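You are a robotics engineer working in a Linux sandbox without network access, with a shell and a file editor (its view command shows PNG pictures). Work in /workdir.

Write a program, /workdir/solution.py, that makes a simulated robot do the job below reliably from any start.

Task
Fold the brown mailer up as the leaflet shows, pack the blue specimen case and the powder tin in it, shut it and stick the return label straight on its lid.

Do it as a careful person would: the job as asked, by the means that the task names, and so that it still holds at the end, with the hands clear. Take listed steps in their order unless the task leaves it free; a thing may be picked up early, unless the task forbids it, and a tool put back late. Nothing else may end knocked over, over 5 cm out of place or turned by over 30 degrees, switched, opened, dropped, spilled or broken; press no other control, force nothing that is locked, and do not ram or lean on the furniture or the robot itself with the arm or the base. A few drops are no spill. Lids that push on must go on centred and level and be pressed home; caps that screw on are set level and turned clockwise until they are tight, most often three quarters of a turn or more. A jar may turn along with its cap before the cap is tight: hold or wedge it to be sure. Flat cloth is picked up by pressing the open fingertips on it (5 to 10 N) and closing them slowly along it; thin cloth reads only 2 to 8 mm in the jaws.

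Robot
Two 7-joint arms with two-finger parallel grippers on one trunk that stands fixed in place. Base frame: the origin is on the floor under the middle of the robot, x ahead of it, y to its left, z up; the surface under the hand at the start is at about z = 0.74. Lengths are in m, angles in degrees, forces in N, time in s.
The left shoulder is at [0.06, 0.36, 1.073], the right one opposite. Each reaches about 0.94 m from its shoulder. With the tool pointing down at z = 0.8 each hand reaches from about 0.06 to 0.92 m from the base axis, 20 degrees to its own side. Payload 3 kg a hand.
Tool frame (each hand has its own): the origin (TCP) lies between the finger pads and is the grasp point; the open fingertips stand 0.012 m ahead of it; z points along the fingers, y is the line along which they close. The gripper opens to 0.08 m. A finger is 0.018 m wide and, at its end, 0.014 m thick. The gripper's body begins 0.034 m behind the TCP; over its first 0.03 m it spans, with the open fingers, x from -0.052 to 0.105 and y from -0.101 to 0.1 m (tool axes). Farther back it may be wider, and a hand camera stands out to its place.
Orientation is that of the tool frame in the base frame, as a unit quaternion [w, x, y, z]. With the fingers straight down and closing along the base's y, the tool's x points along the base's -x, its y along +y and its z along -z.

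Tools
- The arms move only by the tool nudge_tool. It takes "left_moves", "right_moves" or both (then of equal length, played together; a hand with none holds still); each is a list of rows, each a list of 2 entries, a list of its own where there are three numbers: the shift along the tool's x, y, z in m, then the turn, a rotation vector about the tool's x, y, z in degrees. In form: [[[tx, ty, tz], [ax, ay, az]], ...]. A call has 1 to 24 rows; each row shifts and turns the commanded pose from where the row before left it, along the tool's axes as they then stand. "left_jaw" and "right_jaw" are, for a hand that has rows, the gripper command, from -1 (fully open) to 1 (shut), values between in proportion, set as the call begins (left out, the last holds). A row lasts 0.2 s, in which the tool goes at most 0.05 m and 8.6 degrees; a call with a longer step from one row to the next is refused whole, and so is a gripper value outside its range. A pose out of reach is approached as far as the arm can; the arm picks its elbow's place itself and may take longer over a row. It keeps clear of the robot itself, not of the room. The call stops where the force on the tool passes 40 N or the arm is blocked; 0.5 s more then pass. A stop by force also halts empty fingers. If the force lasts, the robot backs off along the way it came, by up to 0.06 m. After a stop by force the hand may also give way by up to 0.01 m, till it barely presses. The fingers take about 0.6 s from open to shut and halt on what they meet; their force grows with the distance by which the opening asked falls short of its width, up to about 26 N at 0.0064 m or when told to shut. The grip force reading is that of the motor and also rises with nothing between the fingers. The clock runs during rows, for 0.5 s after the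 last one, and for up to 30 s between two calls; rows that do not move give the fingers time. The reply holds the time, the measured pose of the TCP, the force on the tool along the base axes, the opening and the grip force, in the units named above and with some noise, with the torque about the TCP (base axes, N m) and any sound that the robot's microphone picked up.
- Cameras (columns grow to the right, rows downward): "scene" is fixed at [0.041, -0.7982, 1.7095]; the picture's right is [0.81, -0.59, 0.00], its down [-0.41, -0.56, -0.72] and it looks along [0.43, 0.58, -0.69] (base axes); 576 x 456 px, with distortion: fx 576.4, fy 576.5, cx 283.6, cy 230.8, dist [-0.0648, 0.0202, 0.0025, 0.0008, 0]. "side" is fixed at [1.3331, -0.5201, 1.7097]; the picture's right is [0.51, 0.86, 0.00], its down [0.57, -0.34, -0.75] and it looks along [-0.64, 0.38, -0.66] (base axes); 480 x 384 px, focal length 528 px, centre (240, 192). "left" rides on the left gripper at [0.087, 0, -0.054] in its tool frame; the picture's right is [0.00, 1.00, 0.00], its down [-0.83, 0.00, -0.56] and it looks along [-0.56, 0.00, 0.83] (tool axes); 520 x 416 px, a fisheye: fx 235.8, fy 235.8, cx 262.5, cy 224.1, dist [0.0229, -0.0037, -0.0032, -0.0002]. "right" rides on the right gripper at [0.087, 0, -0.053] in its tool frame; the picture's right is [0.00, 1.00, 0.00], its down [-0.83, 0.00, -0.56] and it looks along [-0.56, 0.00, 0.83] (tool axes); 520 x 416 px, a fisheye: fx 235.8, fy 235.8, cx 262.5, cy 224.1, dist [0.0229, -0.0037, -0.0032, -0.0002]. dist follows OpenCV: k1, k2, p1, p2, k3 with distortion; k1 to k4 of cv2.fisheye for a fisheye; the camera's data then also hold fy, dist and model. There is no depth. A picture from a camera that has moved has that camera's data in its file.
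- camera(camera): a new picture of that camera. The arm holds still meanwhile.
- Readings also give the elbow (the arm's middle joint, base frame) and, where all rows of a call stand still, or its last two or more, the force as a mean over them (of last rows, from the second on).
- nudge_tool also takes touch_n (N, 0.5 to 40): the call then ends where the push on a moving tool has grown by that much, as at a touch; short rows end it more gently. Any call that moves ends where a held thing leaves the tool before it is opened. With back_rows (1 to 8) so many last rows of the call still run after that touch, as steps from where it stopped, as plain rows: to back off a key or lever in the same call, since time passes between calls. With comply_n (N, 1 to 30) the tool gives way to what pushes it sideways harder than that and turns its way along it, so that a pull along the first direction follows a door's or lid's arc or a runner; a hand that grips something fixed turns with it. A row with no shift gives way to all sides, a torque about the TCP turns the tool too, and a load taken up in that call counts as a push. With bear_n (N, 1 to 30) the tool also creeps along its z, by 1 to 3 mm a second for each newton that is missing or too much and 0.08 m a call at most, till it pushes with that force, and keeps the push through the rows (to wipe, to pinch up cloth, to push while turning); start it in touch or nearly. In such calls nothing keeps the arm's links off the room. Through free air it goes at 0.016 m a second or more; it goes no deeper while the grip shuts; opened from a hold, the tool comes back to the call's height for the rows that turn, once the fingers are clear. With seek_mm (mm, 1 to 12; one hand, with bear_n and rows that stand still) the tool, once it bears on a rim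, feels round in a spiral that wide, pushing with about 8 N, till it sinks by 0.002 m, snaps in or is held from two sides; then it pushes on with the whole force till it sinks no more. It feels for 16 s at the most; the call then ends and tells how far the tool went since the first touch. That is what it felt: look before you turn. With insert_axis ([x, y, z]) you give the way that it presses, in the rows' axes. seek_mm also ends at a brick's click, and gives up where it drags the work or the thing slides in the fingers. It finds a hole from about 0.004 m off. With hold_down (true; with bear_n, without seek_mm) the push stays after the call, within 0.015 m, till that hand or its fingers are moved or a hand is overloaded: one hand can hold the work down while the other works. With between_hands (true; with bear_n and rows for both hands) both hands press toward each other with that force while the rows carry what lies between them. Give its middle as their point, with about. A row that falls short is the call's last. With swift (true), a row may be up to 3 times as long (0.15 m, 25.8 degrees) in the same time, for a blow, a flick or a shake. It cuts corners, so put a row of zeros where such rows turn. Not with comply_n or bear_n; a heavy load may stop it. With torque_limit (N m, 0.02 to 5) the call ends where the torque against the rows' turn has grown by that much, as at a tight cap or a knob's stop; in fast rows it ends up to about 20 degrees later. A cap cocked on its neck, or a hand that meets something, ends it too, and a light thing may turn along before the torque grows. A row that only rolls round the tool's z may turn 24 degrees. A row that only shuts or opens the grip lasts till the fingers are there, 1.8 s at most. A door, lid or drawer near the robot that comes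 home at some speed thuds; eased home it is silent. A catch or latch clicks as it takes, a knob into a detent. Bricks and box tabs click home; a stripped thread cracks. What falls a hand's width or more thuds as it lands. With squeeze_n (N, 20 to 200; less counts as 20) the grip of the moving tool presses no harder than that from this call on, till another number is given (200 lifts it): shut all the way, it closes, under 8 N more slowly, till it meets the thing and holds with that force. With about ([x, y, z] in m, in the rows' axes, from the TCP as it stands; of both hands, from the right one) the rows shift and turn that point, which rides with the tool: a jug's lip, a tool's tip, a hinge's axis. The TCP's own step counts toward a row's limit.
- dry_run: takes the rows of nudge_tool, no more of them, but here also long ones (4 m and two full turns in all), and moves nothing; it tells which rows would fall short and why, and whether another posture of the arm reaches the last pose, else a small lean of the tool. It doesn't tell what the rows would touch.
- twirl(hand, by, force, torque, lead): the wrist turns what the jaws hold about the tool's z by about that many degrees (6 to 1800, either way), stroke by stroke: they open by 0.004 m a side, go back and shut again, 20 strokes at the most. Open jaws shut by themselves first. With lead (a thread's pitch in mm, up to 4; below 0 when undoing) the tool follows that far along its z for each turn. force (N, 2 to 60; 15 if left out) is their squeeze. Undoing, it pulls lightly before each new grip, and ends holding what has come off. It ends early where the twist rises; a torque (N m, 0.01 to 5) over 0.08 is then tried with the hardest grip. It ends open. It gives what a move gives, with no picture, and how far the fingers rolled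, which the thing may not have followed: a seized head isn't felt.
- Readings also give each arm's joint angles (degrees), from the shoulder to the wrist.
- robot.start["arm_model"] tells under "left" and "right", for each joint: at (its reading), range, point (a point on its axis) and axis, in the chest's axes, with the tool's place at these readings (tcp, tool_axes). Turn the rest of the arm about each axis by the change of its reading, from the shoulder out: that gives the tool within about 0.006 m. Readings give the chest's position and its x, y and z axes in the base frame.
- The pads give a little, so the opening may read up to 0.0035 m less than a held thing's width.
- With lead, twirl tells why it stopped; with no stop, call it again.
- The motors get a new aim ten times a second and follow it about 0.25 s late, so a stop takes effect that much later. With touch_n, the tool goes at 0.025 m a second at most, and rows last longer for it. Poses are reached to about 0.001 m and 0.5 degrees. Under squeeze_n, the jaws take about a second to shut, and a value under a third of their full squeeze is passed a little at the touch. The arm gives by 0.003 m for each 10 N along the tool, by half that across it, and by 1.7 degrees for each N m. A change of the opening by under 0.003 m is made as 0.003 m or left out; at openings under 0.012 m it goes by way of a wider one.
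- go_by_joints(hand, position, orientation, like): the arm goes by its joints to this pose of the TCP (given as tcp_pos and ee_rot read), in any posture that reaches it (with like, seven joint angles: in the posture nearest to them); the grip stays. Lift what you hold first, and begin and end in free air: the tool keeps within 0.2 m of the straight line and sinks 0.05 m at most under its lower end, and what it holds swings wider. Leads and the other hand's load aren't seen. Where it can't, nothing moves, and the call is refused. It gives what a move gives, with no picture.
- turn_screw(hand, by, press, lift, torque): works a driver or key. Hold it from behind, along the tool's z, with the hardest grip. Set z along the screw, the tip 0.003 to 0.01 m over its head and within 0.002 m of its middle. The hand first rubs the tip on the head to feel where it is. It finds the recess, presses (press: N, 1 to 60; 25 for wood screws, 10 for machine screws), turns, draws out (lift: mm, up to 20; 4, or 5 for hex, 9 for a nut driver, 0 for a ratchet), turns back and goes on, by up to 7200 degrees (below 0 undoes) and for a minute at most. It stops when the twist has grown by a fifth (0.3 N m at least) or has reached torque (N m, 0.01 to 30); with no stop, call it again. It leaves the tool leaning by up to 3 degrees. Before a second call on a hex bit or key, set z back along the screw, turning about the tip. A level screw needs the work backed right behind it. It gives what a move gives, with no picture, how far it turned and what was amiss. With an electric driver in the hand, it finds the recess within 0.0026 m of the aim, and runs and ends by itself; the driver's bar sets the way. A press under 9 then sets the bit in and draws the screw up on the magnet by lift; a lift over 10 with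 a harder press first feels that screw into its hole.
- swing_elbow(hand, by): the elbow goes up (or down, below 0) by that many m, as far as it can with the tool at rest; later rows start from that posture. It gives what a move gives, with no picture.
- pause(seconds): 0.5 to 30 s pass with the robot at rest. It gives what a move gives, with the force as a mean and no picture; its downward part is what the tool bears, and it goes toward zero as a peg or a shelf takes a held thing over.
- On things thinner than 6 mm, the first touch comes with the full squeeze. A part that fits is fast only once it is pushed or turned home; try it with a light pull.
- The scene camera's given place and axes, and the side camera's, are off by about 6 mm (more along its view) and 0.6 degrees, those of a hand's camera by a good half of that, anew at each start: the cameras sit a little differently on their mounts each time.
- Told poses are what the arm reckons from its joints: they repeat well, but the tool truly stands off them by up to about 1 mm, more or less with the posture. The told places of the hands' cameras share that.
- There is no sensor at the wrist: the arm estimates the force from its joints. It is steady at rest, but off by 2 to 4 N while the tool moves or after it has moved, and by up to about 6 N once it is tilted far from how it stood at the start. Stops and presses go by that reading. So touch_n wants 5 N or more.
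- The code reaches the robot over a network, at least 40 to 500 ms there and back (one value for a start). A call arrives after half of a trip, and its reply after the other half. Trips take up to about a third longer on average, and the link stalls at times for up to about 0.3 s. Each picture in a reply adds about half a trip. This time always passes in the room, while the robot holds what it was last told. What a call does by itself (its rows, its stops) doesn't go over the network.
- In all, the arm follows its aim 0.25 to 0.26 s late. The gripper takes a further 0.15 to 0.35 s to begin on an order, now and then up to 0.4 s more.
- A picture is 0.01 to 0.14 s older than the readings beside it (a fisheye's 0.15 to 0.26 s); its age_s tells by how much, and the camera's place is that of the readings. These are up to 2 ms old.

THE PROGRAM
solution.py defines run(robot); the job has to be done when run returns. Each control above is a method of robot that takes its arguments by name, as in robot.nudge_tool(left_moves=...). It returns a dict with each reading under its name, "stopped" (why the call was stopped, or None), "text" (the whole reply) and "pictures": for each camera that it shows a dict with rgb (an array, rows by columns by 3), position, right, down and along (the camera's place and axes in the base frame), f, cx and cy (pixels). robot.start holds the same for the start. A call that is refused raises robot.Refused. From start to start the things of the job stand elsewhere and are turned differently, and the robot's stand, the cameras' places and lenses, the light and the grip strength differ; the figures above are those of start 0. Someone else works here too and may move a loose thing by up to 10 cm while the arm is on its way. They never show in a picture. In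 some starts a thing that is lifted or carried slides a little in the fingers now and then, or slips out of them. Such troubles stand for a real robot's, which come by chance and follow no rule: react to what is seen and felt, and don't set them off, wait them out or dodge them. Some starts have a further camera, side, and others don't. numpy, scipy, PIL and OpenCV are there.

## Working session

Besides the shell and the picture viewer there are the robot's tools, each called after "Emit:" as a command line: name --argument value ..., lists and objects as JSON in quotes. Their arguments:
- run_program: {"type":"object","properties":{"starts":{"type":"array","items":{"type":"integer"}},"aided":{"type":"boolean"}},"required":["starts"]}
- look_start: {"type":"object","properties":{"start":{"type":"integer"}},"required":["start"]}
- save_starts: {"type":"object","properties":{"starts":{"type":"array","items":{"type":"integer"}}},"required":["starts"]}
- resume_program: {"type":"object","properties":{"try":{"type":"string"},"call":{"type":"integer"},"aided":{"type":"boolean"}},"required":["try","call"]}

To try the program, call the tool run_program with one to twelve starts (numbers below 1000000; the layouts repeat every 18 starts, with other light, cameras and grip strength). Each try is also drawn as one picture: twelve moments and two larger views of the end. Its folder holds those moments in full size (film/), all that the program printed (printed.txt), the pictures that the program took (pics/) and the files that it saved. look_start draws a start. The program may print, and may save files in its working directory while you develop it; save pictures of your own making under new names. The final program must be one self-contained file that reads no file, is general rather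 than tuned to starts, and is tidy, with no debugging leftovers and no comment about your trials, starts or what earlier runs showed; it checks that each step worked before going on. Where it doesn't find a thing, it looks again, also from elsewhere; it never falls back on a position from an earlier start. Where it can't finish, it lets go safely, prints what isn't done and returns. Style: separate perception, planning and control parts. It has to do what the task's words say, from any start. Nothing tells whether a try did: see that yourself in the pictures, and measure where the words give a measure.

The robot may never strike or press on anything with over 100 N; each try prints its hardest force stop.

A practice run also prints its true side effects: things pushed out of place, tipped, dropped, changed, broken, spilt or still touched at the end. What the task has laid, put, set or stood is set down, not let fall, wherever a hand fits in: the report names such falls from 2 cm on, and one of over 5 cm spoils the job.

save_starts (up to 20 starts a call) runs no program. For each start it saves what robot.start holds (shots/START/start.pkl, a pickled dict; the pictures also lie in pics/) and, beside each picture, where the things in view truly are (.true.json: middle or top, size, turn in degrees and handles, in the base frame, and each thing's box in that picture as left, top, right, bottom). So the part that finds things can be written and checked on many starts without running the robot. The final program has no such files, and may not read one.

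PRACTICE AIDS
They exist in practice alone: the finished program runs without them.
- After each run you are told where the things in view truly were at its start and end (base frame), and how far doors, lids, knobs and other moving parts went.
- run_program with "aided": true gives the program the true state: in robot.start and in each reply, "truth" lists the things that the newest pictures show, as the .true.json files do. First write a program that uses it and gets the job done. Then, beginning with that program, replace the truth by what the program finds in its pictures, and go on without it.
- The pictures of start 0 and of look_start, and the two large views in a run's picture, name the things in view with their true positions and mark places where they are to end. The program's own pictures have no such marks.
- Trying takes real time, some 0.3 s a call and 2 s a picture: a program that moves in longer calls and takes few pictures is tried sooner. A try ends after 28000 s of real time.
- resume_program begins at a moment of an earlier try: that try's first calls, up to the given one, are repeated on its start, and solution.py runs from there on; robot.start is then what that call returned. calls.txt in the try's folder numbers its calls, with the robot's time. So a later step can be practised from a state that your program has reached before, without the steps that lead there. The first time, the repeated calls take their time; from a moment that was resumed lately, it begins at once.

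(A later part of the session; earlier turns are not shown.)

View /workdir/v/a.png

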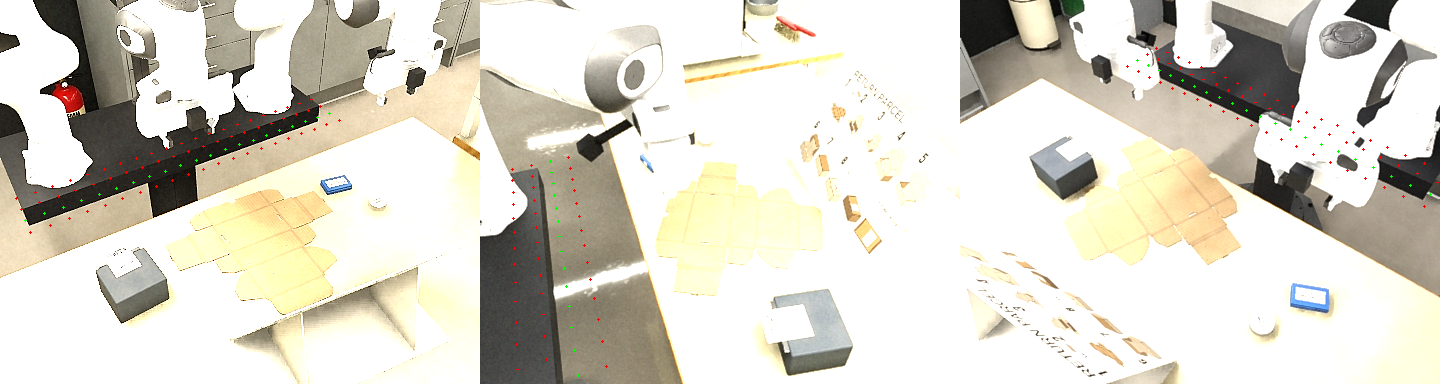

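```bash
cd /workdir; ls; wc -l dev/*.py; nproc; free -g
```

```text
b.sh
dev
dev_old5
lt.sh
pics
runs
shots
solution.py
st
start0
v
    67 dev/aid.py
    10 dev/c1.py
    27 dev/c2.py
    47 dev/ctl0.py
    23 dev/e1.py
    44 dev/e2.py
    15 dev/e3.py
    35 dev/e4.py
    23 dev/e5.py
    27 dev/e6.py
    20 dev/e7.py
     9 dev/e8.py
     1 dev/exp.py
    36 dev/fk2.py
    49 dev/geo.py
    19 dev/k1.py
    16 dev/k10.py
     9 dev/k2.py
    25 dev/k3.py
    23 dev/k4.py
    16 dev/k5.py
    15 dev/k6.py
    22 dev/k7.py
    12 dev/k8.py
    16 dev/k9.py
    28 dev/kin.py
    20 dev/lt.py
     8 dev/mont.py
    14 dev/mv.py
   154 dev/p_ctl.py
   130 dev/p_geo.py
   412 dev/p_job.py
   250 dev/p_see.py
    19 dev/pv.py
    12 dev/rf.py
   226 dev/sim.py
    16 dev/t1.py
     9 dev/t2.py
    12 dev/t3.py
     8 dev/t4.py
    23 dev/x0.py
  1947 total
2
               total        used        free      shared  buff/cache   available
Mem:               3           0           3           0           0           3
Swap:              0           0           0
```

```bash
cd /workdir; cat dev/p_geo.py dev/p_ctl.py
```

```text
"""Folds the mailer, packs the case and the tin in it, shuts it and sticks the label on its lid."""
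import math
import re

import cv2
import numpy as np
from scipy import ndimage
from scipy.spatial.transform import Rotation

# Geometry. Places on the table are in mm, angles in degrees.

TABLE = 0.74
LEFT, RIGHT = 1, -1
SIDES = {LEFT: 'left', RIGHT: 'right'}
TIP = 12.2
STILL = [[[0, 0, 0], [0, 0, 0]]]
DOWN = np.array([[-1., 0, 0], [0, 1, 0], [0, 0, -1]])


class Trouble(Exception):
    """A step did not work."""


def sin(degrees):
    return math.sin(math.radians(degrees))


def cos(degrees):
    return math.cos(math.radians(degrees))


def turn(axis, degrees):
    c, s = cos(degrees), sin(degrees)
    return np.array({'x': [[1, 0, 0], [0, c, -s], [0, s, c]],
                     'y': [[c, 0, s], [0, 1, 0], [-s, 0, c]],
                     'z': [[c, -s, 0], [s, c, 0], [0, 0, 1]]}[axis])


def sweep(first, last, step=8.0):
    return np.linspace(first, last, int(abs(last - first) / step) + 2)


def attitude(lean_u=0.0, lean_v=0.0, yaw=0.0):
    """Tool axes with the wrist leaning toward +u and +v; at yaw 0 the camera is on the -u side."""
    return turn('y', lean_u) @ turn('x', -lean_v) @ turn('z', yaw) @ DOWN


class Frame:
    """A frame over the table: u ahead, v to the left, z up; `slope` tips u downward."""

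    def __init__(self, x, y, yaw=0.0, z=0.0, slope=0.0):
        self.x, self.y, self.yaw = x, y, yaw
        self.origin = np.array([x, y, z]) / 1000 + (0, 0, TABLE)
        self.axes = turn('z', yaw) @ turn('y', slope)

    def points(self, local):
        return self.origin + np.asarray(local) @ self.axes.T / 1000

    def point(self, u, v, z=0.0):
        return self.points((u, v, z))

    def local(self, point):
        return (np.asarray(point) - self.origin) @ self.axes * 1000

    def moved(self, u, v, yaw=0.0):
        x, y, _ = ROOM.local(self.point(u, v))
        return Frame(x, y, self.yaw + yaw)

    def pose(self, u, v, z, axes=DOWN, at=(0, 0, TIP)):
        """The tool pose that puts the tool's point `at` on (u, v, z)."""
        axes = self.axes @ axes
        return self.point(u, v, z) - axes @ np.array(at) / 1000, axes


ROOM = Frame(0, 0)

# The mailer's frame lies under the middle of its base, with u toward the lid of the flat blank.
HALF, WALL, SIDE, EAR_V, WING_V, LID = 51.5, 62.8, 88.3, 85.0, 76.8, 100.0
MID = 1.5


def rectangle(u0, u1, v0, v1):
    return [(u0, v0), (u1, v0), (u1, v1), (u0, v1)]


# name: (outline of the top, its height, the turns it may lie at)
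THINGS = {'case': (rectangle(-38, 38, -24, 24), 18, range(-44, 136, 4)),
          'tin': ([(24 * cos(a), 24 * sin(a)) for a in range(0, 360, 15)], 18, [0]),
          'label': (rectangle(-40, 40, -30, 30), 75.5, range(-60, 61, 4))}


def mailer_panels():
    """name: (parent, hinge axis, hinge place, sense of folding, outline in the flat blank)"""
    back, top = HALF + WALL, HALF + WALL + LID
    ear = np.array([(55.5, EAR_V), (113.5, EAR_V), (111.5, 108), (99, 132), (60, 132), (55.5, 128)])
    wing = np.array([(118, WING_V), (120, 88), (126, 100), (136, 112), (149, 123), (161, 131), (191, 131), (208, WING_V)])
    panels = {'base': (None, 'x', 0, 0, rectangle(-HALF, HALF, -SIDE, SIDE)),
              'front wall': ('base', 'y', -HALF, 1, rectangle(-back, -HALF, -EAR_V, EAR_V)),
              'back wall': ('base', 'y', HALF, -1, rectangle(HALF, back, -EAR_V, EAR_V)),
              'lid': ('back wall', 'y', back, -1, rectangle(back, top, -77.5, 77.5)),
              'flap': ('lid', 'y', top, -1, [(top, -71), (255, -71), (268, -58), (268, 58), (255, 71), (top, 71)])}
    for side, name in SIDES.items():
        inner = np.array([(-49, 158.1), (49, 158.1), (46.5, 219.3), (-46.5, 219.3)])
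        for part, parent, hinge, outline in (
                ('front ear', 'front wall', EAR_V, ear * (-1, 1)),
                ('back ear', 'back wall', EAR_V, ear),
                ('wing', 'lid', WING_V, wing),
                ('outer wall', 'base', SIDE, rectangle(-53, 53, SIDE, 151.4)),
                ('wall top', f'{name} outer wall', 151.4, rectangle(-49, 49, 151.4, 158.1)),
                ('inner wall', f'{name} wall top', 158.1, inner)):
            panels[f'{name} {part}'] = (parent, 'x', side * hinge, side, np.array(outline) * (1, side))
    return panels


PANELS = mailer_panels()
SLABS = {name: np.array([(u, v, z) for u, v in panel[4] for z in (0, 2 * MID)]) for name, panel in PANELS.items()}


def mailer_corners(state):
    """The corners of each panel in the base frame, for a state of x, y, yaw and fold angles."""
    box = Frame(state['x'], state['y'], state['yaw'])
    placed = {None: (box.axes / 1000, box.origin)}
    corners = []
    for name, (parent, axis, place, sense, _) in PANELS.items():
        axes, origin = placed[parent]
        hinge = np.array((0, place, MID) if axis == 'x' else (place, 0, MID))
        folded = axes @ turn(axis, sense * state.get(name, 0))
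        placed[name] = folded, origin + (axes - folded) @ hinge
        corners.append(SLABS[name] @ folded.T + placed[name][1])
    return corners


# Control

class Hand:
    def __init__(self, rig, side):
        self.rig, self.side = rig, side
        self.name = SIDES[side]
        self.mount = np.zeros(6)
        self.aim = None
        self.loaded = self.carrying = False

    def reading(self, key):
        return self.rig.last[f'{self.name}_{key}']

    @property
    def pose(self):
        w, x, y, z = self.reading('ee_rot')
        return np.array(self.reading('tcp_pos')), Rotation.from_quat([x, y, z, w]).as_matrix()

    @property
    def tip(self):
        place, axes = self.pose
        return place + axes[:, 2] * TIP / 1000

    @property
    def width(self):
        return self.reading('gripper_width') * 1000

    @property
    def force(self):
        return np.array(self.reading('ft_force'))

    @property
    def start(self):
        """Where the next rows begin: under load the commanded pose is not the measured one."""
        return self.aim if self.loaded and self.aim else self.pose

    def lean_and_yaw(self, axes):
        """Splits an attitude so that going between two never winds the wrist past its end."""
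        lean = Rotation.align_vectors([-axes[:, 2]], [(0, 0, 1)])[0]
        flat = lean.inv().as_matrix() @ axes @ DOWN
        yaw = math.atan2(flat[1, 0], flat[0, 0])
        if self.side == LEFT and yaw > 0.75 * math.pi:
            yaw -= 2 * math.pi
        return np.append(lean.as_rotvec(), yaw)

    def rows(self, way, speed):
        place, axes = self.start
        rows, legs = [], []
        for leg, (goal, goal_axes) in enumerate(way):
            first, last = self.lean_and_yaw(axes), self.lean_and_yaw(goal_axes)
            count = max(1, math.ceil(np.linalg.norm(goal - place) * 5000 / speed))
            while True:
                steps = np.linspace(first, last, count + 1)
                turns = (Rotation.from_rotvec(steps[:, :3]) * Rotation.from_rotvec(steps[:, 3:] * (0, 0, 1))
                         * Rotation.from_matrix(DOWN))
                spins = (turns[:-1].inv() * turns[1:]).as_rotvec(degrees=True)
                if np.linalg.norm(spins, axis=1).max() < 8.5:
                    break
                count += 1
            shifts = turns[:-1].inv().apply((goal - place) / count)
            rows += np.stack([shifts, spins], axis=1).tolist()
            legs += [leg] * count
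            place, axes = goal, goal_axes
        return rows, legs

    def play(self, way, speed, options):
        rows, legs = self.rows(way, speed)
        self.aim = None
        for first in range(0, len(rows), 24):
            stop = self.rig.call('nudge_tool', **{f'{self.name}_moves': rows[first:first + 24]}, **options)['stopped']
            if stop and 'touch_n' in options and 'as much as' in stop:
                return True
            if stop and 'left the tool' in stop and not self.carrying:
                row = first + int(re.search(r'row (\d+)', stop)[1]) - 1
                return self.play(way[legs[row]:], speed, options)
            if stop:
                raise Trouble(f'the {self.name} hand was {stop}')
        return False

    def move(self, *way, speed=230, opening=None, unload=False, **options):
        """Goes through the poses at up to `speed` mm/s; tells whether a touch ended the move."""
        if opening is not None:
            options[f'{self.name}_jaw'] = 1 - opening / 40
        if self.play(way, speed, options):
            return True
        self.loaded = self.loaded and not unload
        if not self.loaded and self.miss(way[-1]) > 6:
            self.play(way[-1:], min(speed, 80), {})
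        if self.miss(way[-1]) > (15 if self.loaded else 6):
            raise Trouble(f'the {self.name} hand fell {self.miss(way[-1]):.0f} mm short')
        self.aim = way[-1]
        return False

    def slide(self, *way):
        """Moves on while it presses; a stop by force only ends the move early."""
        try:
            self.move(*way, speed=50)
        except Trouble:
            self.aim = None

    def miss(self, goal):
        return np.linalg.norm(self.pose[0] - goal[0]) * 1000

    def shifted(self, shift):
        place, axes = self.start
        return place + np.array(shift) / 1000, axes

    def backed(self, distance):
        return self.shifted(-distance * self.start[1][:, 2])

    def raised(self, z):
        """The present pose with the TCP at least z mm over the table."""
        return self.shifted((0, 0, max(5, z - (self.start[0][2] - TABLE) * 1000)))

    def view(self):
        self.rig.wait(0.5)
        picture = self.rig.call('camera', camera=self.name)['pictures'][self.name]
        return View(picture, self.pose, self.side, self.mount)

    def jaws(self, opening, **options):
        self.rig.call('nudge_tool', **{f'{self.name}_moves': STILL * 3, f'{self.name}_jaw': 1 - opening / 40}, **options)

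    def grip(self, **options):
        self.jaws(0, **options)
        self.loaded = True

    def bear(self, force, rows=10, **options):
        """Creeps on till it pushes with that force."""
        self.aim = None
        self.rig.call('nudge_tool', **{f'{self.name}_moves': STILL * rows}, bear_n=force, **options)

    def press(self, force, reach=16):
        """Feels its way down and stays pressing with about that force."""
        if not self.move(self.shifted((0, 0, -reach)), speed=15, touch_n=6):
            raise Trouble(f'the {self.name} hand felt nothing under it')
        self.loaded = True
        self.move(self.shifted((0, 0, -max(force - 4, 0) / 3.4)), speed=20)


class Rig:
    def __init__(self, robot):
        self.robot = robot
        self.last = dict(robot.start)
        self.hand = {side: Hand(self, side) for side in (LEFT, RIGHT)}

    def call(self, tool, **arguments):
        reply = getattr(self.robot, tool)(**arguments)
        self.last.update(reply)
        return reply

    def wait(self, seconds):
        self.call('pause', seconds=seconds)
```

```bash
cd /workdir; cat dev/p_job.py
```

```text
def swung(box, pose, u, by):
    """A pose turned about the crease at u; above 0 it goes toward the lid."""
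    spin = box.axes @ turn('y', by) @ box.axes.T
    hinge = box.point(u, 0, MID)
    return hinge + spin @ (pose[0] - hinge), spin @ pose[1]


def carried(pose, old, new, share=1.0):
    """A pose that rides with a frame for this share of the way from old to new."""
    frame = Frame(*[a + share * (b - a) for a, b in ((old.x, new.x), (old.y, new.y), (old.yaw, new.yaw))])
    return frame.points(old.local(pose[0])), frame.axes @ old.axes.T @ pose[1]


def home(site, side, axes=None):
    return site.pose(10, 245 * side, 210, attitude(0, 0, -90 * side) if axes is None else axes)


def choose_site(edge, case, tin, label):
    """The place at the table's edge that is midway between the feeder and the things to be packed."""
    y = (label.moved(-16, 60).y + min(case.y - 42, tin.y + 40)) / 2 + 5
    return edge.moved(max(50, 448 - edge.x), y)


class Job:
    def __init__(self, robot):
        self.rig = Rig(robot)
        self.left, self.right = self.rig.hand[LEFT], self.rig.hand[RIGHT]
        self.state, self.things, self.site = {}, {}, None

    @property
    def box(self):
        return Frame(self.state['x'], self.state['y'], self.state['yaw'])

    def expect(self, box=None, **folds):
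        self.state.update({name.replace('_', ' '): angle for name, angle in folds.items()})
        if box:
            self.state.update(x=box.x, y=box.y, yaw=box.yaw)

    def survey(self):
        start = self.rig.robot.start['pictures']
        views = [View(start[hand.name], hand.pose, hand.side, hand.mount) for hand in (self.left, self.right)]
        guess = search_blank(views)
        middle = Frame(**guess).moved(50, 0, -guess['yaw'])
        self.left.move(home(middle.moved(-80, 70), LEFT, DOWN))
        for hand in (self.right, self.left):
            for yaw in (45, -135, -90):
                axes = attitude(0, 0, yaw * hand.side)
                hand.move(middle.pose(0, 0, 235, axes, (-15, 0, TIP)))
                views.append(hand.view())
            hand.move(home(middle.moved(-80, 70 * hand.side), hand.side))
            views.append(hand.view())
        self.state, mounts, agreement = fit_mailer(views, guess, {'x': 20, 'y': 20, 'yaw': 5}, calibrate=True)
        for side, mount in mounts.items():
            self.rig.hand[side].mount[:] = mount
        self.seen('survey', views, guess, agreement)
        self.edge = find_table_edge(views)
        for name, side in (('case', LEFT), ('tin', LEFT), ('label', RIGHT)):
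            self.things[name] = find_thing([view for view in views if view.side == side][::4], name,
                                           (self.edge.x + 210, middle.y + 350 * side), (170, 200))
        self.site = choose_site(self.edge, **self.things)
        self.mark('survey')

    def locate(self, side):
        """Looks at the mailer and brings its state up to date."""
        hand = self.rig.hand[side]
        stand = self.box.moved(0, 0, -self.box.yaw)
        views = []
        for u, v, z, yaw in ((25, 110, 240, -90), (-40, 130, 280, -50), (60, 150, 280, -120)):
            hand.move(stand.pose(u, v * side, z, attitude(0, 10 * side, yaw * side)), opening=80, unload=True)
            views.append(hand.view())
            state, agreement = find_mailer(views, self.state)
            if agreement > 0.6:
                guess, self.state = self.state, state
                self.seen('locate', views, guess, agreement)
                return self.box
            self.seen('lost', views, self.state, agreement)
        raise Trouble('the mailer does not look as it should')

    def drag(self, box, site):
        """Slides the flat blank toward the site under two fingertips, which slip a little on it."""
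        hand = self.left
        axes = attitude(0, 0, -60)
        hand.move(box.pose(50, 0, 60, axes))
        hand.move(box.pose(50, 0, 12, axes), speed=100)
        hand.press(14)
        held = hand.start
        aside = Frame(box.x, site.y, box.yaw)
        goal = Frame(site.x + 0.15 * (site.x - box.x), site.y, site.yaw + 0.35 * (site.yaw - box.yaw))
        way = [carried(held, box, aside)]
        way += [carried(way[0], aside, goal, share) for share in np.linspace(0, 1, 6)[1:]]
        hand.slide(*way)
        hand.move(hand.raised(120), unload=True); self.mark('drag')
        self.expect(site)

    def take_front_wall(self):
        """Slides the blank till its front wall overhangs the table, grips that and sets the blank square."""
        left, right, site = self.left, self.right, self.site
        brink = self.edge.moved(50, site.y)
        right.move(home(site.moved(0, -50), RIGHT))
        for _ in range(6):
            box = self.locate(LEFT)
            u, v, _ = brink.local(box.point(-88, -55))
            if abs(u + 88) < 22 and abs(v + 55) < 35 and abs(box.yaw - site.yaw) < 12:
                break
            self.drag(box, brink)
        axes = attitude(0, 0, -90)
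        left.move(box.pose(150, 0, 60, axes))
        left.move(box.pose(150, 0, 12, axes), speed=100)
        left.press(12)
        axes = attitude(-55, 0, 90)
        at = lambda u, z: box.pose(-HALF - 45 * cos(35) + u, -55, MID + 45 * sin(35) + z, axes, (0, 0, 0))
        right.move(box.pose(-150, -55, 110, attitude(0, 0, 90)), at(-40, 30), opening=80)
        right.move(at(-30, -10), at(0, -5), at(0, 0), speed=100)
        right.grip(); self.mark('grip')
        left.move(left.raised(120), unload=True)
        right.move(*[carried(right.start, box, site, share) for share in np.linspace(0, 1, 4)[1:]], speed=100)
        self.expect(site, front_wall=32); self.mark('placed')

    def back_wall(self):
        left, right = self.left, self.right
        box = self.locate(LEFT)
        hold = attitude(20, 0, -179)
        left.move(box.pose(178, 82, 80, hold), opening=60)
        left.move(box.pose(178, 82, 12, hold, (9, 0, TIP)), speed=100)
        left.press(20); self.mark('hold')
        held = right.start

        def way(first, last):
            return [swung(box, swung(box, (held[0] + box.axes[:, 0] * 0.005 * min(1, a / 60), held[1]), -HALF, min(0, 60 - a)),
                          HALF, a) for a in sweep(first, last, 6)]
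        right.move(*way(0, 130), speed=100)
        right.move(*way(130, 142), speed=25); self.rig.wait(2); self.mark('143')
        right.move(*way(142, 80), speed=100); self.mark('80')
        left.move(left.backed(50), box.pose(150, 240, 170, attitude(0, 0, -135)), home(box.moved(40, 40), LEFT), unload=True)
        right.move(*way(80, 0), speed=100); self.mark('0')
        self.expect(back_wall=70, lid=1)

    def front_wall(self):
        left, right = self.left, self.right
        box = self.locate(LEFT)
        hold = attitude(0, 0, -90)
        left.move(box.pose(0, 190, 200, hold), box.pose(0, 190, 50, hold), opening=60)
        left.move(box.pose(0, 190, 11, hold), speed=100)
        left.press(25); self.mark('hold')
        held = right.start
        right.move(*[swung(box, held, -HALF, a) for a in sweep(0, 53)], speed=100); self.mark('88')
        right.jaws(80)
        right.move(right.shifted((-20, 0, 70)), box.pose(-125, -35, 90), box.pose(-125, -35, 24), unload=True)
        right.jaws(0); self.mark('behind')
        way = [box.pose(-HALF - 48 * cos(a) - 2 * sin(a), -35, MID + 48 * sin(a) - 2 * cos(a), DOWN, (-9, 0, TIP)) for a in sweep(35, 141, 6)]
        right.move(*way[:-4], speed=100)
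        right.move(*way[-4:], speed=20); self.rig.wait(2); self.mark('143')
        right.move(*way[-6:5:-2], box.pose(-100, -35, 45), box.pose(-110, -35, 120), speed=120)
        right.move(home(box, RIGHT))
        left.move(left.raised(120), home(box, LEFT), unload=True)
        self.expect(front_wall=77); self.mark('free')

    def hold_front(self, side, lean=35, v=60, z=53, tilt=0):
        box = self.locate(side)
        hand = self.rig.hand[side]
        axes = attitude(-tilt, lean * side, -90 * side)
        grip = box.pose(-HALF - z * sin(tilt), v * side, z, axes, (0, 0, 0))
        above = grip[0] + box.axes @ (-.010, 0, .045), axes
        hand.move(box.pose(-70, 120 * side, 225, axes), (above[0] + (0, 0, .05), axes), above, opening=50)
        hand.move(grip, speed=100)
        hand.grip()
        hand.move(hand.shifted((0, 0, -3)), speed=20); self.mark('holding')
        self.expect(front_wall=90)

    def ears(self, side):
        box = self.box
        hand = self.rig.hand[side]
        axes = attitude(0, 38 * side, 90 * side)

        def at(end, fold, z, radius=38, gap=0):
            off = 1.5 + gap
            u = end * (HALF + (4 if end > 0 else 2) - radius * sin(fold) + off * cos(fold))
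            v = side * (EAR_V + radius * cos(fold) + off * sin(fold))
            edge = 40 + 12 * (np.clip((fold - 70) / 40, 0, 1) if end > 0 else np.clip((110 - fold) / 40, 0, 1))
            return box.pose(u, v, z, axes, (9, -side * edge, TIP))
        hand.move(home(box, side, axes), box.pose(-90, 170 * side, 130, axes), at(-1, 0, 50, 38, 25), opening=80, unload=True)
        way = lambda first, last: [at(-1, a, 35 + max(0, a - 90) * .3) for a in sweep(first, last, 10)]
        hand.move(at(-1, 0, 35, 38, 10), *way(0, 150), speed=100); self.rig.wait(2); self.mark('150')
        hand.move(*way(150, 90), box.pose(-30, 170 * side, 50, axes), at(1, 0, 21, 58, 20), at(1, 0, 21, 38, 20), speed=150)
        hand.move(*[at(1, a, 21) for a in sweep(0, 110, 10)], speed=100); self.mark('110')
        hand.move(at(1, 90, 21), hand.shifted((0, 60 * side, 10)), hand.shifted((-20, 100 * side, 70)), speed=150); self.mark('ears')

    def tuck(self, side, top=155, wall=65, lean=25):
        box = self.box
        hand = self.rig.hand[side]

        def at(fold, z=26, gap=0):
            off = 1.5 + gap
            return box.pose(wall - 38 * sin(fold) + off * cos(fold), side * (EAR_V + 38 * cos(fold) + off * sin(fold)), z,
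                            attitude(-lean, 0, 0), (9 * np.clip((90 - fold) / 25, -1, 1), -side * 56, TIP))
        hand.move(at(60, 100, 20), at(60, 60, 20), opening=80); self.mark('by')
        hand.move(at(60, gap=20), *[at(a) for a in sweep(60, top, 10)], speed=100); self.rig.wait(2); self.mark('top')
        hand.move(*[at(a) for a in sweep(top, 90, 15)], at(85, gap=15), at(85, 100, 25), speed=150); self.mark('tucked')
        hand.move(box.pose(0, 230 * side, 170, attitude(-lean, 0, 0)), home(box, side))
        self.expect(**{f'{SIDES[side]} front ear': 86, f'{SIDES[side]} back ear': 88})

    def let_go(self, side):
        hand = self.rig.hand[side]
        hand.jaws(40)
        hand.move(hand.raised(120), hand.shifted((-20, 160 * side, 90)), home(self.box, side), unload=True)
        self.expect(front_wall=80)

    def lift_side(self, side, lean):
        box = self.box
        hand, holder = self.rig.hand[side], self.rig.hand[-side]
        axes = attitude(0, 45 * side, 90 * side)
        at = lambda v, z: box.pose(-36, v * side, z, axes, (9, -side * 47, TIP))
        held = holder.start
        hand.move(home(box, side, axes), at(236, 110), at(236, 60), opening=80)
        holder.move(*[swung(box, held, HALF, a) for a in (6, 12, 18, 24)], speed=100)
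        hand.move(at(236, 18), at(202, 18), at(196, 45), speed=120); self.mark('under')
        holder.move(*[swung(box, held, HALF, a) for a in (18, 12, 6, 0)], swung(box, held, -HALF, -lean), speed=80)
        arc = lambda radius, first, last: [at(SIDE + radius * cos(a) + 1.5 * sin(a), radius * sin(a)) for a in sweep(first, last, 10)]
        hand.move(*arc(112, 25, 50), *arc(106, 55, 68), speed=100); self.mark('68')
        hand.move(*arc(85, 66, 66), *arc(52, 64, 64), speed=100); self.mark('low')
        hand.move(*arc(52, 66, 89), speed=70); self.rig.wait(1.5); self.mark('up')
        hand.move(at(140, 40), at(200, 70), at(220, 130), home(box, side, axes), speed=150); self.mark('back')
        self.expect(**{f'{SIDES[side]} outer wall': 48, f'{SIDES[side]} wall top': 5, f'{SIDES[side]} inner wall': 5})

    def brace(self, roll=0.5):
        hand = self.left
        box = self.locate(LEFT)
        axes = attitude(roll, 86, 90)
        at = lambda u, v, z: box.pose(u, v, z, axes, (-9.2, 0, TIP))
        lean = 90 - self.state['back wall']
        corner = lambda lean: np.array([HALF + 60 * sin(lean) - 23 * cos(lean), 0, MID + 60 * cos(lean) + 23 * sin(lean)])
        u = corner(lean)[0] - 31
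        hand.move(home(box, LEFT), home(box, LEFT, axes), at(0, 190, 110), at(u, 130, 68), at(u, 81.5, 68), opening=45); self.mark('near')
        hand.move(at(u, 81.5, 55), speed=15, touch_n=6); self.mark('touch')
        hand.loaded = True
        down = (hand.pose[1].T @ (0, 0, -1)).tolist()
        way = [hand.shifted(box.axes @ (corner(a) - corner(lean))) for a in np.linspace(lean, 0, 15)]
        self.rig.call('nudge_tool', left_moves=STILL * 3 + hand.rows(way, 100)[0] + STILL * 3, bear_n=14, insert_axis=down); self.mark('drag')
        self.rig.call('nudge_tool', left_moves=STILL * 9, bear_n=22, insert_axis=down); self.mark('press')

    def roll_side(self, side):
        box = self.box
        hand = self.rig.hand[side]
        at = lambda v, z, lean, opening: box.pose(-12 - max(0, v - 130) / 10, v * side, z, attitude(0, lean * side), (0, side * opening / 2, TIP))
        hand.move(home(box, side, attitude(0, 45 * side)), at(255, 110, 45, 55), at(250, 45, 45, 55), opening=55)
        hand.move(at(130, 48, 45, 55), speed=100); self.mark('half')
        hand.move(at(90, 48, 45, 55), speed=60); self.mark('over')
        before = 55
        for v, z, lean, opening in ((90.5, 42, 30, 55), (90.5, 34, 15, 42), (90.5, 28, 6, 28), (90.5, 24, 0, 22)):
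            hand.move(at(v, z, lean, opening), opening=before, speed=40)
            before = opening
        self.mark('22')
        for _ in range(5):
            hand.move(at(90, 27, 0, 10), opening=0, speed=6); self.mark('pinch')
            if hand.width < 9.9:
                hand.bear(30); self.mark('bear')
                hand.jaws(20)
                hand.bear(30); self.mark('palm')
                if box.local(hand.tip)[2] < 21:
                    break
            hand.jaws(30)
            hand.move(at(90, 24, 0, 10), speed=40); self.mark('again')
        else:
            raise Trouble(f'the {hand.name} wall did not lock')
        hand.move(hand.raised(130), box.pose(-15, 220 * side, 160), home(box, side), unload=True); self.mark('rolled')
        self.expect(back_wall=90, **{f'{hand.name} {part}': 90 for part in ('outer wall', 'wall top', 'inner wall')})

    def unbrace(self):
        hand = self.left
        hand.aim = None
        hand.move(hand.shifted((0, 0, 14)), hand.shifted((0, 70, 25)), hand.shifted((0, 110, 70)), unload=True, speed=120); self.mark('unbraced')
        hand.move(home(self.box, LEFT, attitude(0, 86, 90)), home(self.box, LEFT))
        self.expect(front_wall=88)

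    def find(self, name, side):
        hand = self.rig.hand[side]
        thing = self.things[name]
        hand.move(Frame(thing.x, thing.y).pose(0, 0, 130 + THINGS[name][1], DOWN, (-15, 0, TIP)), opening=80)
        views = [hand.view()]
        self.things[name] = find_thing(views, name, (thing.x, thing.y), (120, 120))
        self.seen(name, views, None, 0)
        return self.things[name]

    def pack(self, name, v):
        hand = self.left
        box = self.locate(LEFT)
        hand.move(home(box, LEFT))
        item = self.find(name, LEFT)
        off = 9 if name == 'case' else 0
        hand.move(item.pose(-off, 0, 100), item.pose(-off, 0, 32))
        hand.move(item.pose(-off, 0, 9), speed=25, touch_n=8)
        hand.grip(); self.mark('picked')
        hand.move(item.pose(-off, 0, 35), box.pose(-20, 240, 40), box.pose(-20, 215, 85), box.pose(-15, v, 85), box.pose(-7, v, 60), unload=True, speed=150)
        hand.move(box.pose(-7, v, 22), speed=50); self.mark('in')
        hand.jaws(hand.width + 5)
        hand.move(box.pose(-7, v, 100), box.pose(-25, v, 130), box.pose(-25, 230, 160), home(box, LEFT), speed=150); self.mark('packed')

    def hold_side(self, side):
        """Presses the box to the table by the top of a side wall."""
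        hand = self.rig.hand[side]
        box = self.box
        axes = attitude(0, 86 * side, 90 * side)
        at = lambda v, z: box.pose(-7, v * side, z, axes, (-9, 0, TIP))
        hand.move(home(box, side), home(box, side, axes), at(200, 130), at(130, 80), at(83, 76), opening=50, unload=True)
        hand.press(16); self.mark('pressing')

    def wing(self, side):
        hand = self.rig.hand[side]
        box = self.box
        axes = attitude(0, 72 * side, 90 * side)

        def at(fold, radius=42, gap=0):
            off = 1.5 + gap
            edge = 39 - 14 * np.clip((fold - 75) / 30, 0, 1)
            return box.pose(HALF - radius * sin(fold) + off * cos(fold), side * (76.8 + radius * cos(fold) + off * sin(fold)), 120,
                            axes, (0, side * edge, TIP))
        hand.move(home(box, side, axes), box.pose(100, 170 * side, 150, axes), opening=50, unload=True)
        hand.move(at(0, gap=15), *[at(a) for a in sweep(0, 140, 10)], speed=100); self.mark('140')
        hand.move(box.pose(HALF - 1.5, side * 46, 120, axes), speed=50)
        hand.grip(); self.rig.wait(2); self.mark('pinched')
        self.expect(**{f'{hand.name} wing': 100})

    def leave(self, side):
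        hand = self.rig.hand[side]
        if hand.width < 20:
            hand.move(hand.shifted((-26, 0, 0)), opening=80, speed=45)
        else:
            hand.move(hand.shifted((0, 0, 12)), speed=100)
        hand.move(hand.shifted((0, 50 * side, 5)), hand.shifted((0, 110 * side, 50)), home(self.box, side, attitude(0, 72 * side, 90 * side)), unload=True); self.mark('left')

    def flap(self, top=130):
        hand = self.left
        box = self.box

        def at(fold, radius=38, gap=0):
            off = 1.5 + gap
            return box.pose(HALF - radius * sin(fold) + off * cos(fold), 76, 164.3 + radius * cos(fold) + off * sin(fold),
                            DOWN, (9 * np.clip((90 - fold) / 15, -1, 1), 0, TIP))
        hand.move(home(box, LEFT, DOWN), box.pose(40, 170, 250), at(0, 85, 15), opening=80, unload=True)
        hand.move(at(0, 38, 12), *[at(a) for a in sweep(0, top, 10)], speed=100); self.rig.wait(2); self.mark('flap')
        hand.move(*[at(a, gap=4) for a in sweep(top, 70, 15)], box.pose(0, 76, 240), box.pose(40, 190, 240), speed=150); self.mark('flap')
        self.expect(flap=71)

    def shut(self, opening=44):
        hand = self.right
        box = self.box

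        def at(lid, flap, lean, lift=0):
            """The pose in which one fingertip lies on the lid and the other on the flap, at these angles."""
            along = lambda a: np.array([-sin(a), cos(a)])
            across = np.array([-cos(lean), sin(lean)])
            corner = np.array([HALF, 64.3]) + 100 * along(lid)
            on_lid, on_flap = corner + 1.5 * along(lid - 90), corner + 1.5 * along(lid + flap - 90)
            a, b = np.linalg.solve(np.column_stack([along(lid), along(lid + flap)]), opening * across + on_lid - on_flap)
            u, z = on_lid - a * along(lid) + opening / 2 * across + lift * along(-lean)
            return box.pose(u, -10, z, attitude(lean, 0, 90))
        keys = np.array([(0, 62, 40), (20, 72, 24), (35, 92, 6), (45, 112, -8), (58, 116, -16), (68, 112, -20)])
        way = lambda a, b: [at(*key) for key in np.linspace(a, b, 4)[1:]]
        hand.move(home(box, RIGHT), box.pose(40, -150, 245, attitude(20, 0, 90)), at(*keys[0], 70), at(*keys[0], 25), opening=opening, unload=True)
        for a, b in zip(keys, keys[1:]):
            hand.move(*way(a, b), speed=50); self.mark('%d/%d' % tuple(b[:2]))
        top = lambda lid, lean: box.pose(HALF - 62 * sin(lid) + 1.5 * cos(lid), -10, 64.3 + 62 * cos(lid) + 1.5 * sin(lid), attitude(lean, 0, 90), (0, -opening / 2, TIP))
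        hand.move(top(72, -5), top(80, 0), top(86, 0), speed=40); self.mark('86')
        hand.move(top(90, 0), speed=10)
        hand.bear(12); self.mark('90')
        hand.move(hand.raised(150), home(box, RIGHT), unload=True); self.mark('shut')
        self.expect(lid=91, flap=88)

    def take_label(self):
        hand = self.right
        feeder = self.things['label']
        bearing = math.degrees(math.atan2(feeder.y + 360, feeder.x - 60))
        self.label_axes = axes = attitude(-55, 0, 90) @ turn('y', np.clip(feeder.yaw - bearing + 24, 0, 42))
        label = self.find('label', RIGHT)
        at = lambda u, z: label.pose(u, 0, z, axes, (-9, 0, TIP))
        hand.move(self.box.pose(-10, -120, 190, attitude(0, 0, 90)), self.box.pose(-20, -90, 170, axes), at(-80, 130), at(-55, 85), opening=36)
        hand.move(at(-21, 78), speed=60)
        hand.jaws(0); self.mark('grip')
        hand.move(at(-10, 100), at(8, 135), speed=25)
        hand.move(at(0, 160), speed=50); self.mark('peeled')

    def stick_label(self):
        left, right = self.left, self.right
        box = self.locate(LEFT)
        at = lambda u, z: box.pose(u, 0, z, self.label_axes, (-9, 0, TIP))
        axes = attitude(35, 0, -179)
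        left.move(box.pose(120, 120, 200, attitude(20, 0, -150)), box.pose(110, 0, 130, axes))
        right.move(at(3.7, 160), at(3.7, 130), speed=120)
        self.seen('held', [left.view()], None, 0)
        right.move(*[at(41.5 - 63 * cos(a), 65 + 63 * sin(a)) for a in sweep(53, 14)], speed=30); self.mark('laid')
        self.seen('laid', [left.view()], None, 0)
        left.move(box.pose(50, 0, 100, axes), box.pose(24, 0, 76, axes, (9, 0, TIP)), opening=14, speed=100)
        left.press(10); self.mark('pressed')
        right.jaws(12)
        right.move(right.shifted((-15, 0, 3)), right.shifted((-45, 0, 13)), speed=30); self.mark('back')
        left.move(left.shifted((0, 0, 20)), box.pose(110, 60, 150, axes), home(box, LEFT), unload=True)
        right.move(box.pose(-70, 0, 130, self.label_axes), box.pose(-20, 0, 130, attitude(0, 0, 90)))

    def rub_label(self):
        hand, box = self.right, self.box
        axes = attitude(0, 0, 90)
        hand.move(box.pose(0, 0, 75, axes), opening=0)
        for u in (0, 14, 27, -13, -26):
            for v in (0, -22, -11, 11, 22):
                hand.move(box.pose(u, v, 69, axes), speed=100, unload=True)
                hand.press(9)
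                hand.move(hand.shifted((0, 0, 6)), speed=100, unload=True)
        hand.move(hand.raised(150), home(box, RIGHT)); self.mark('rubbed')
        self.locate(RIGHT)
        hand.move(home(box, RIGHT))
```

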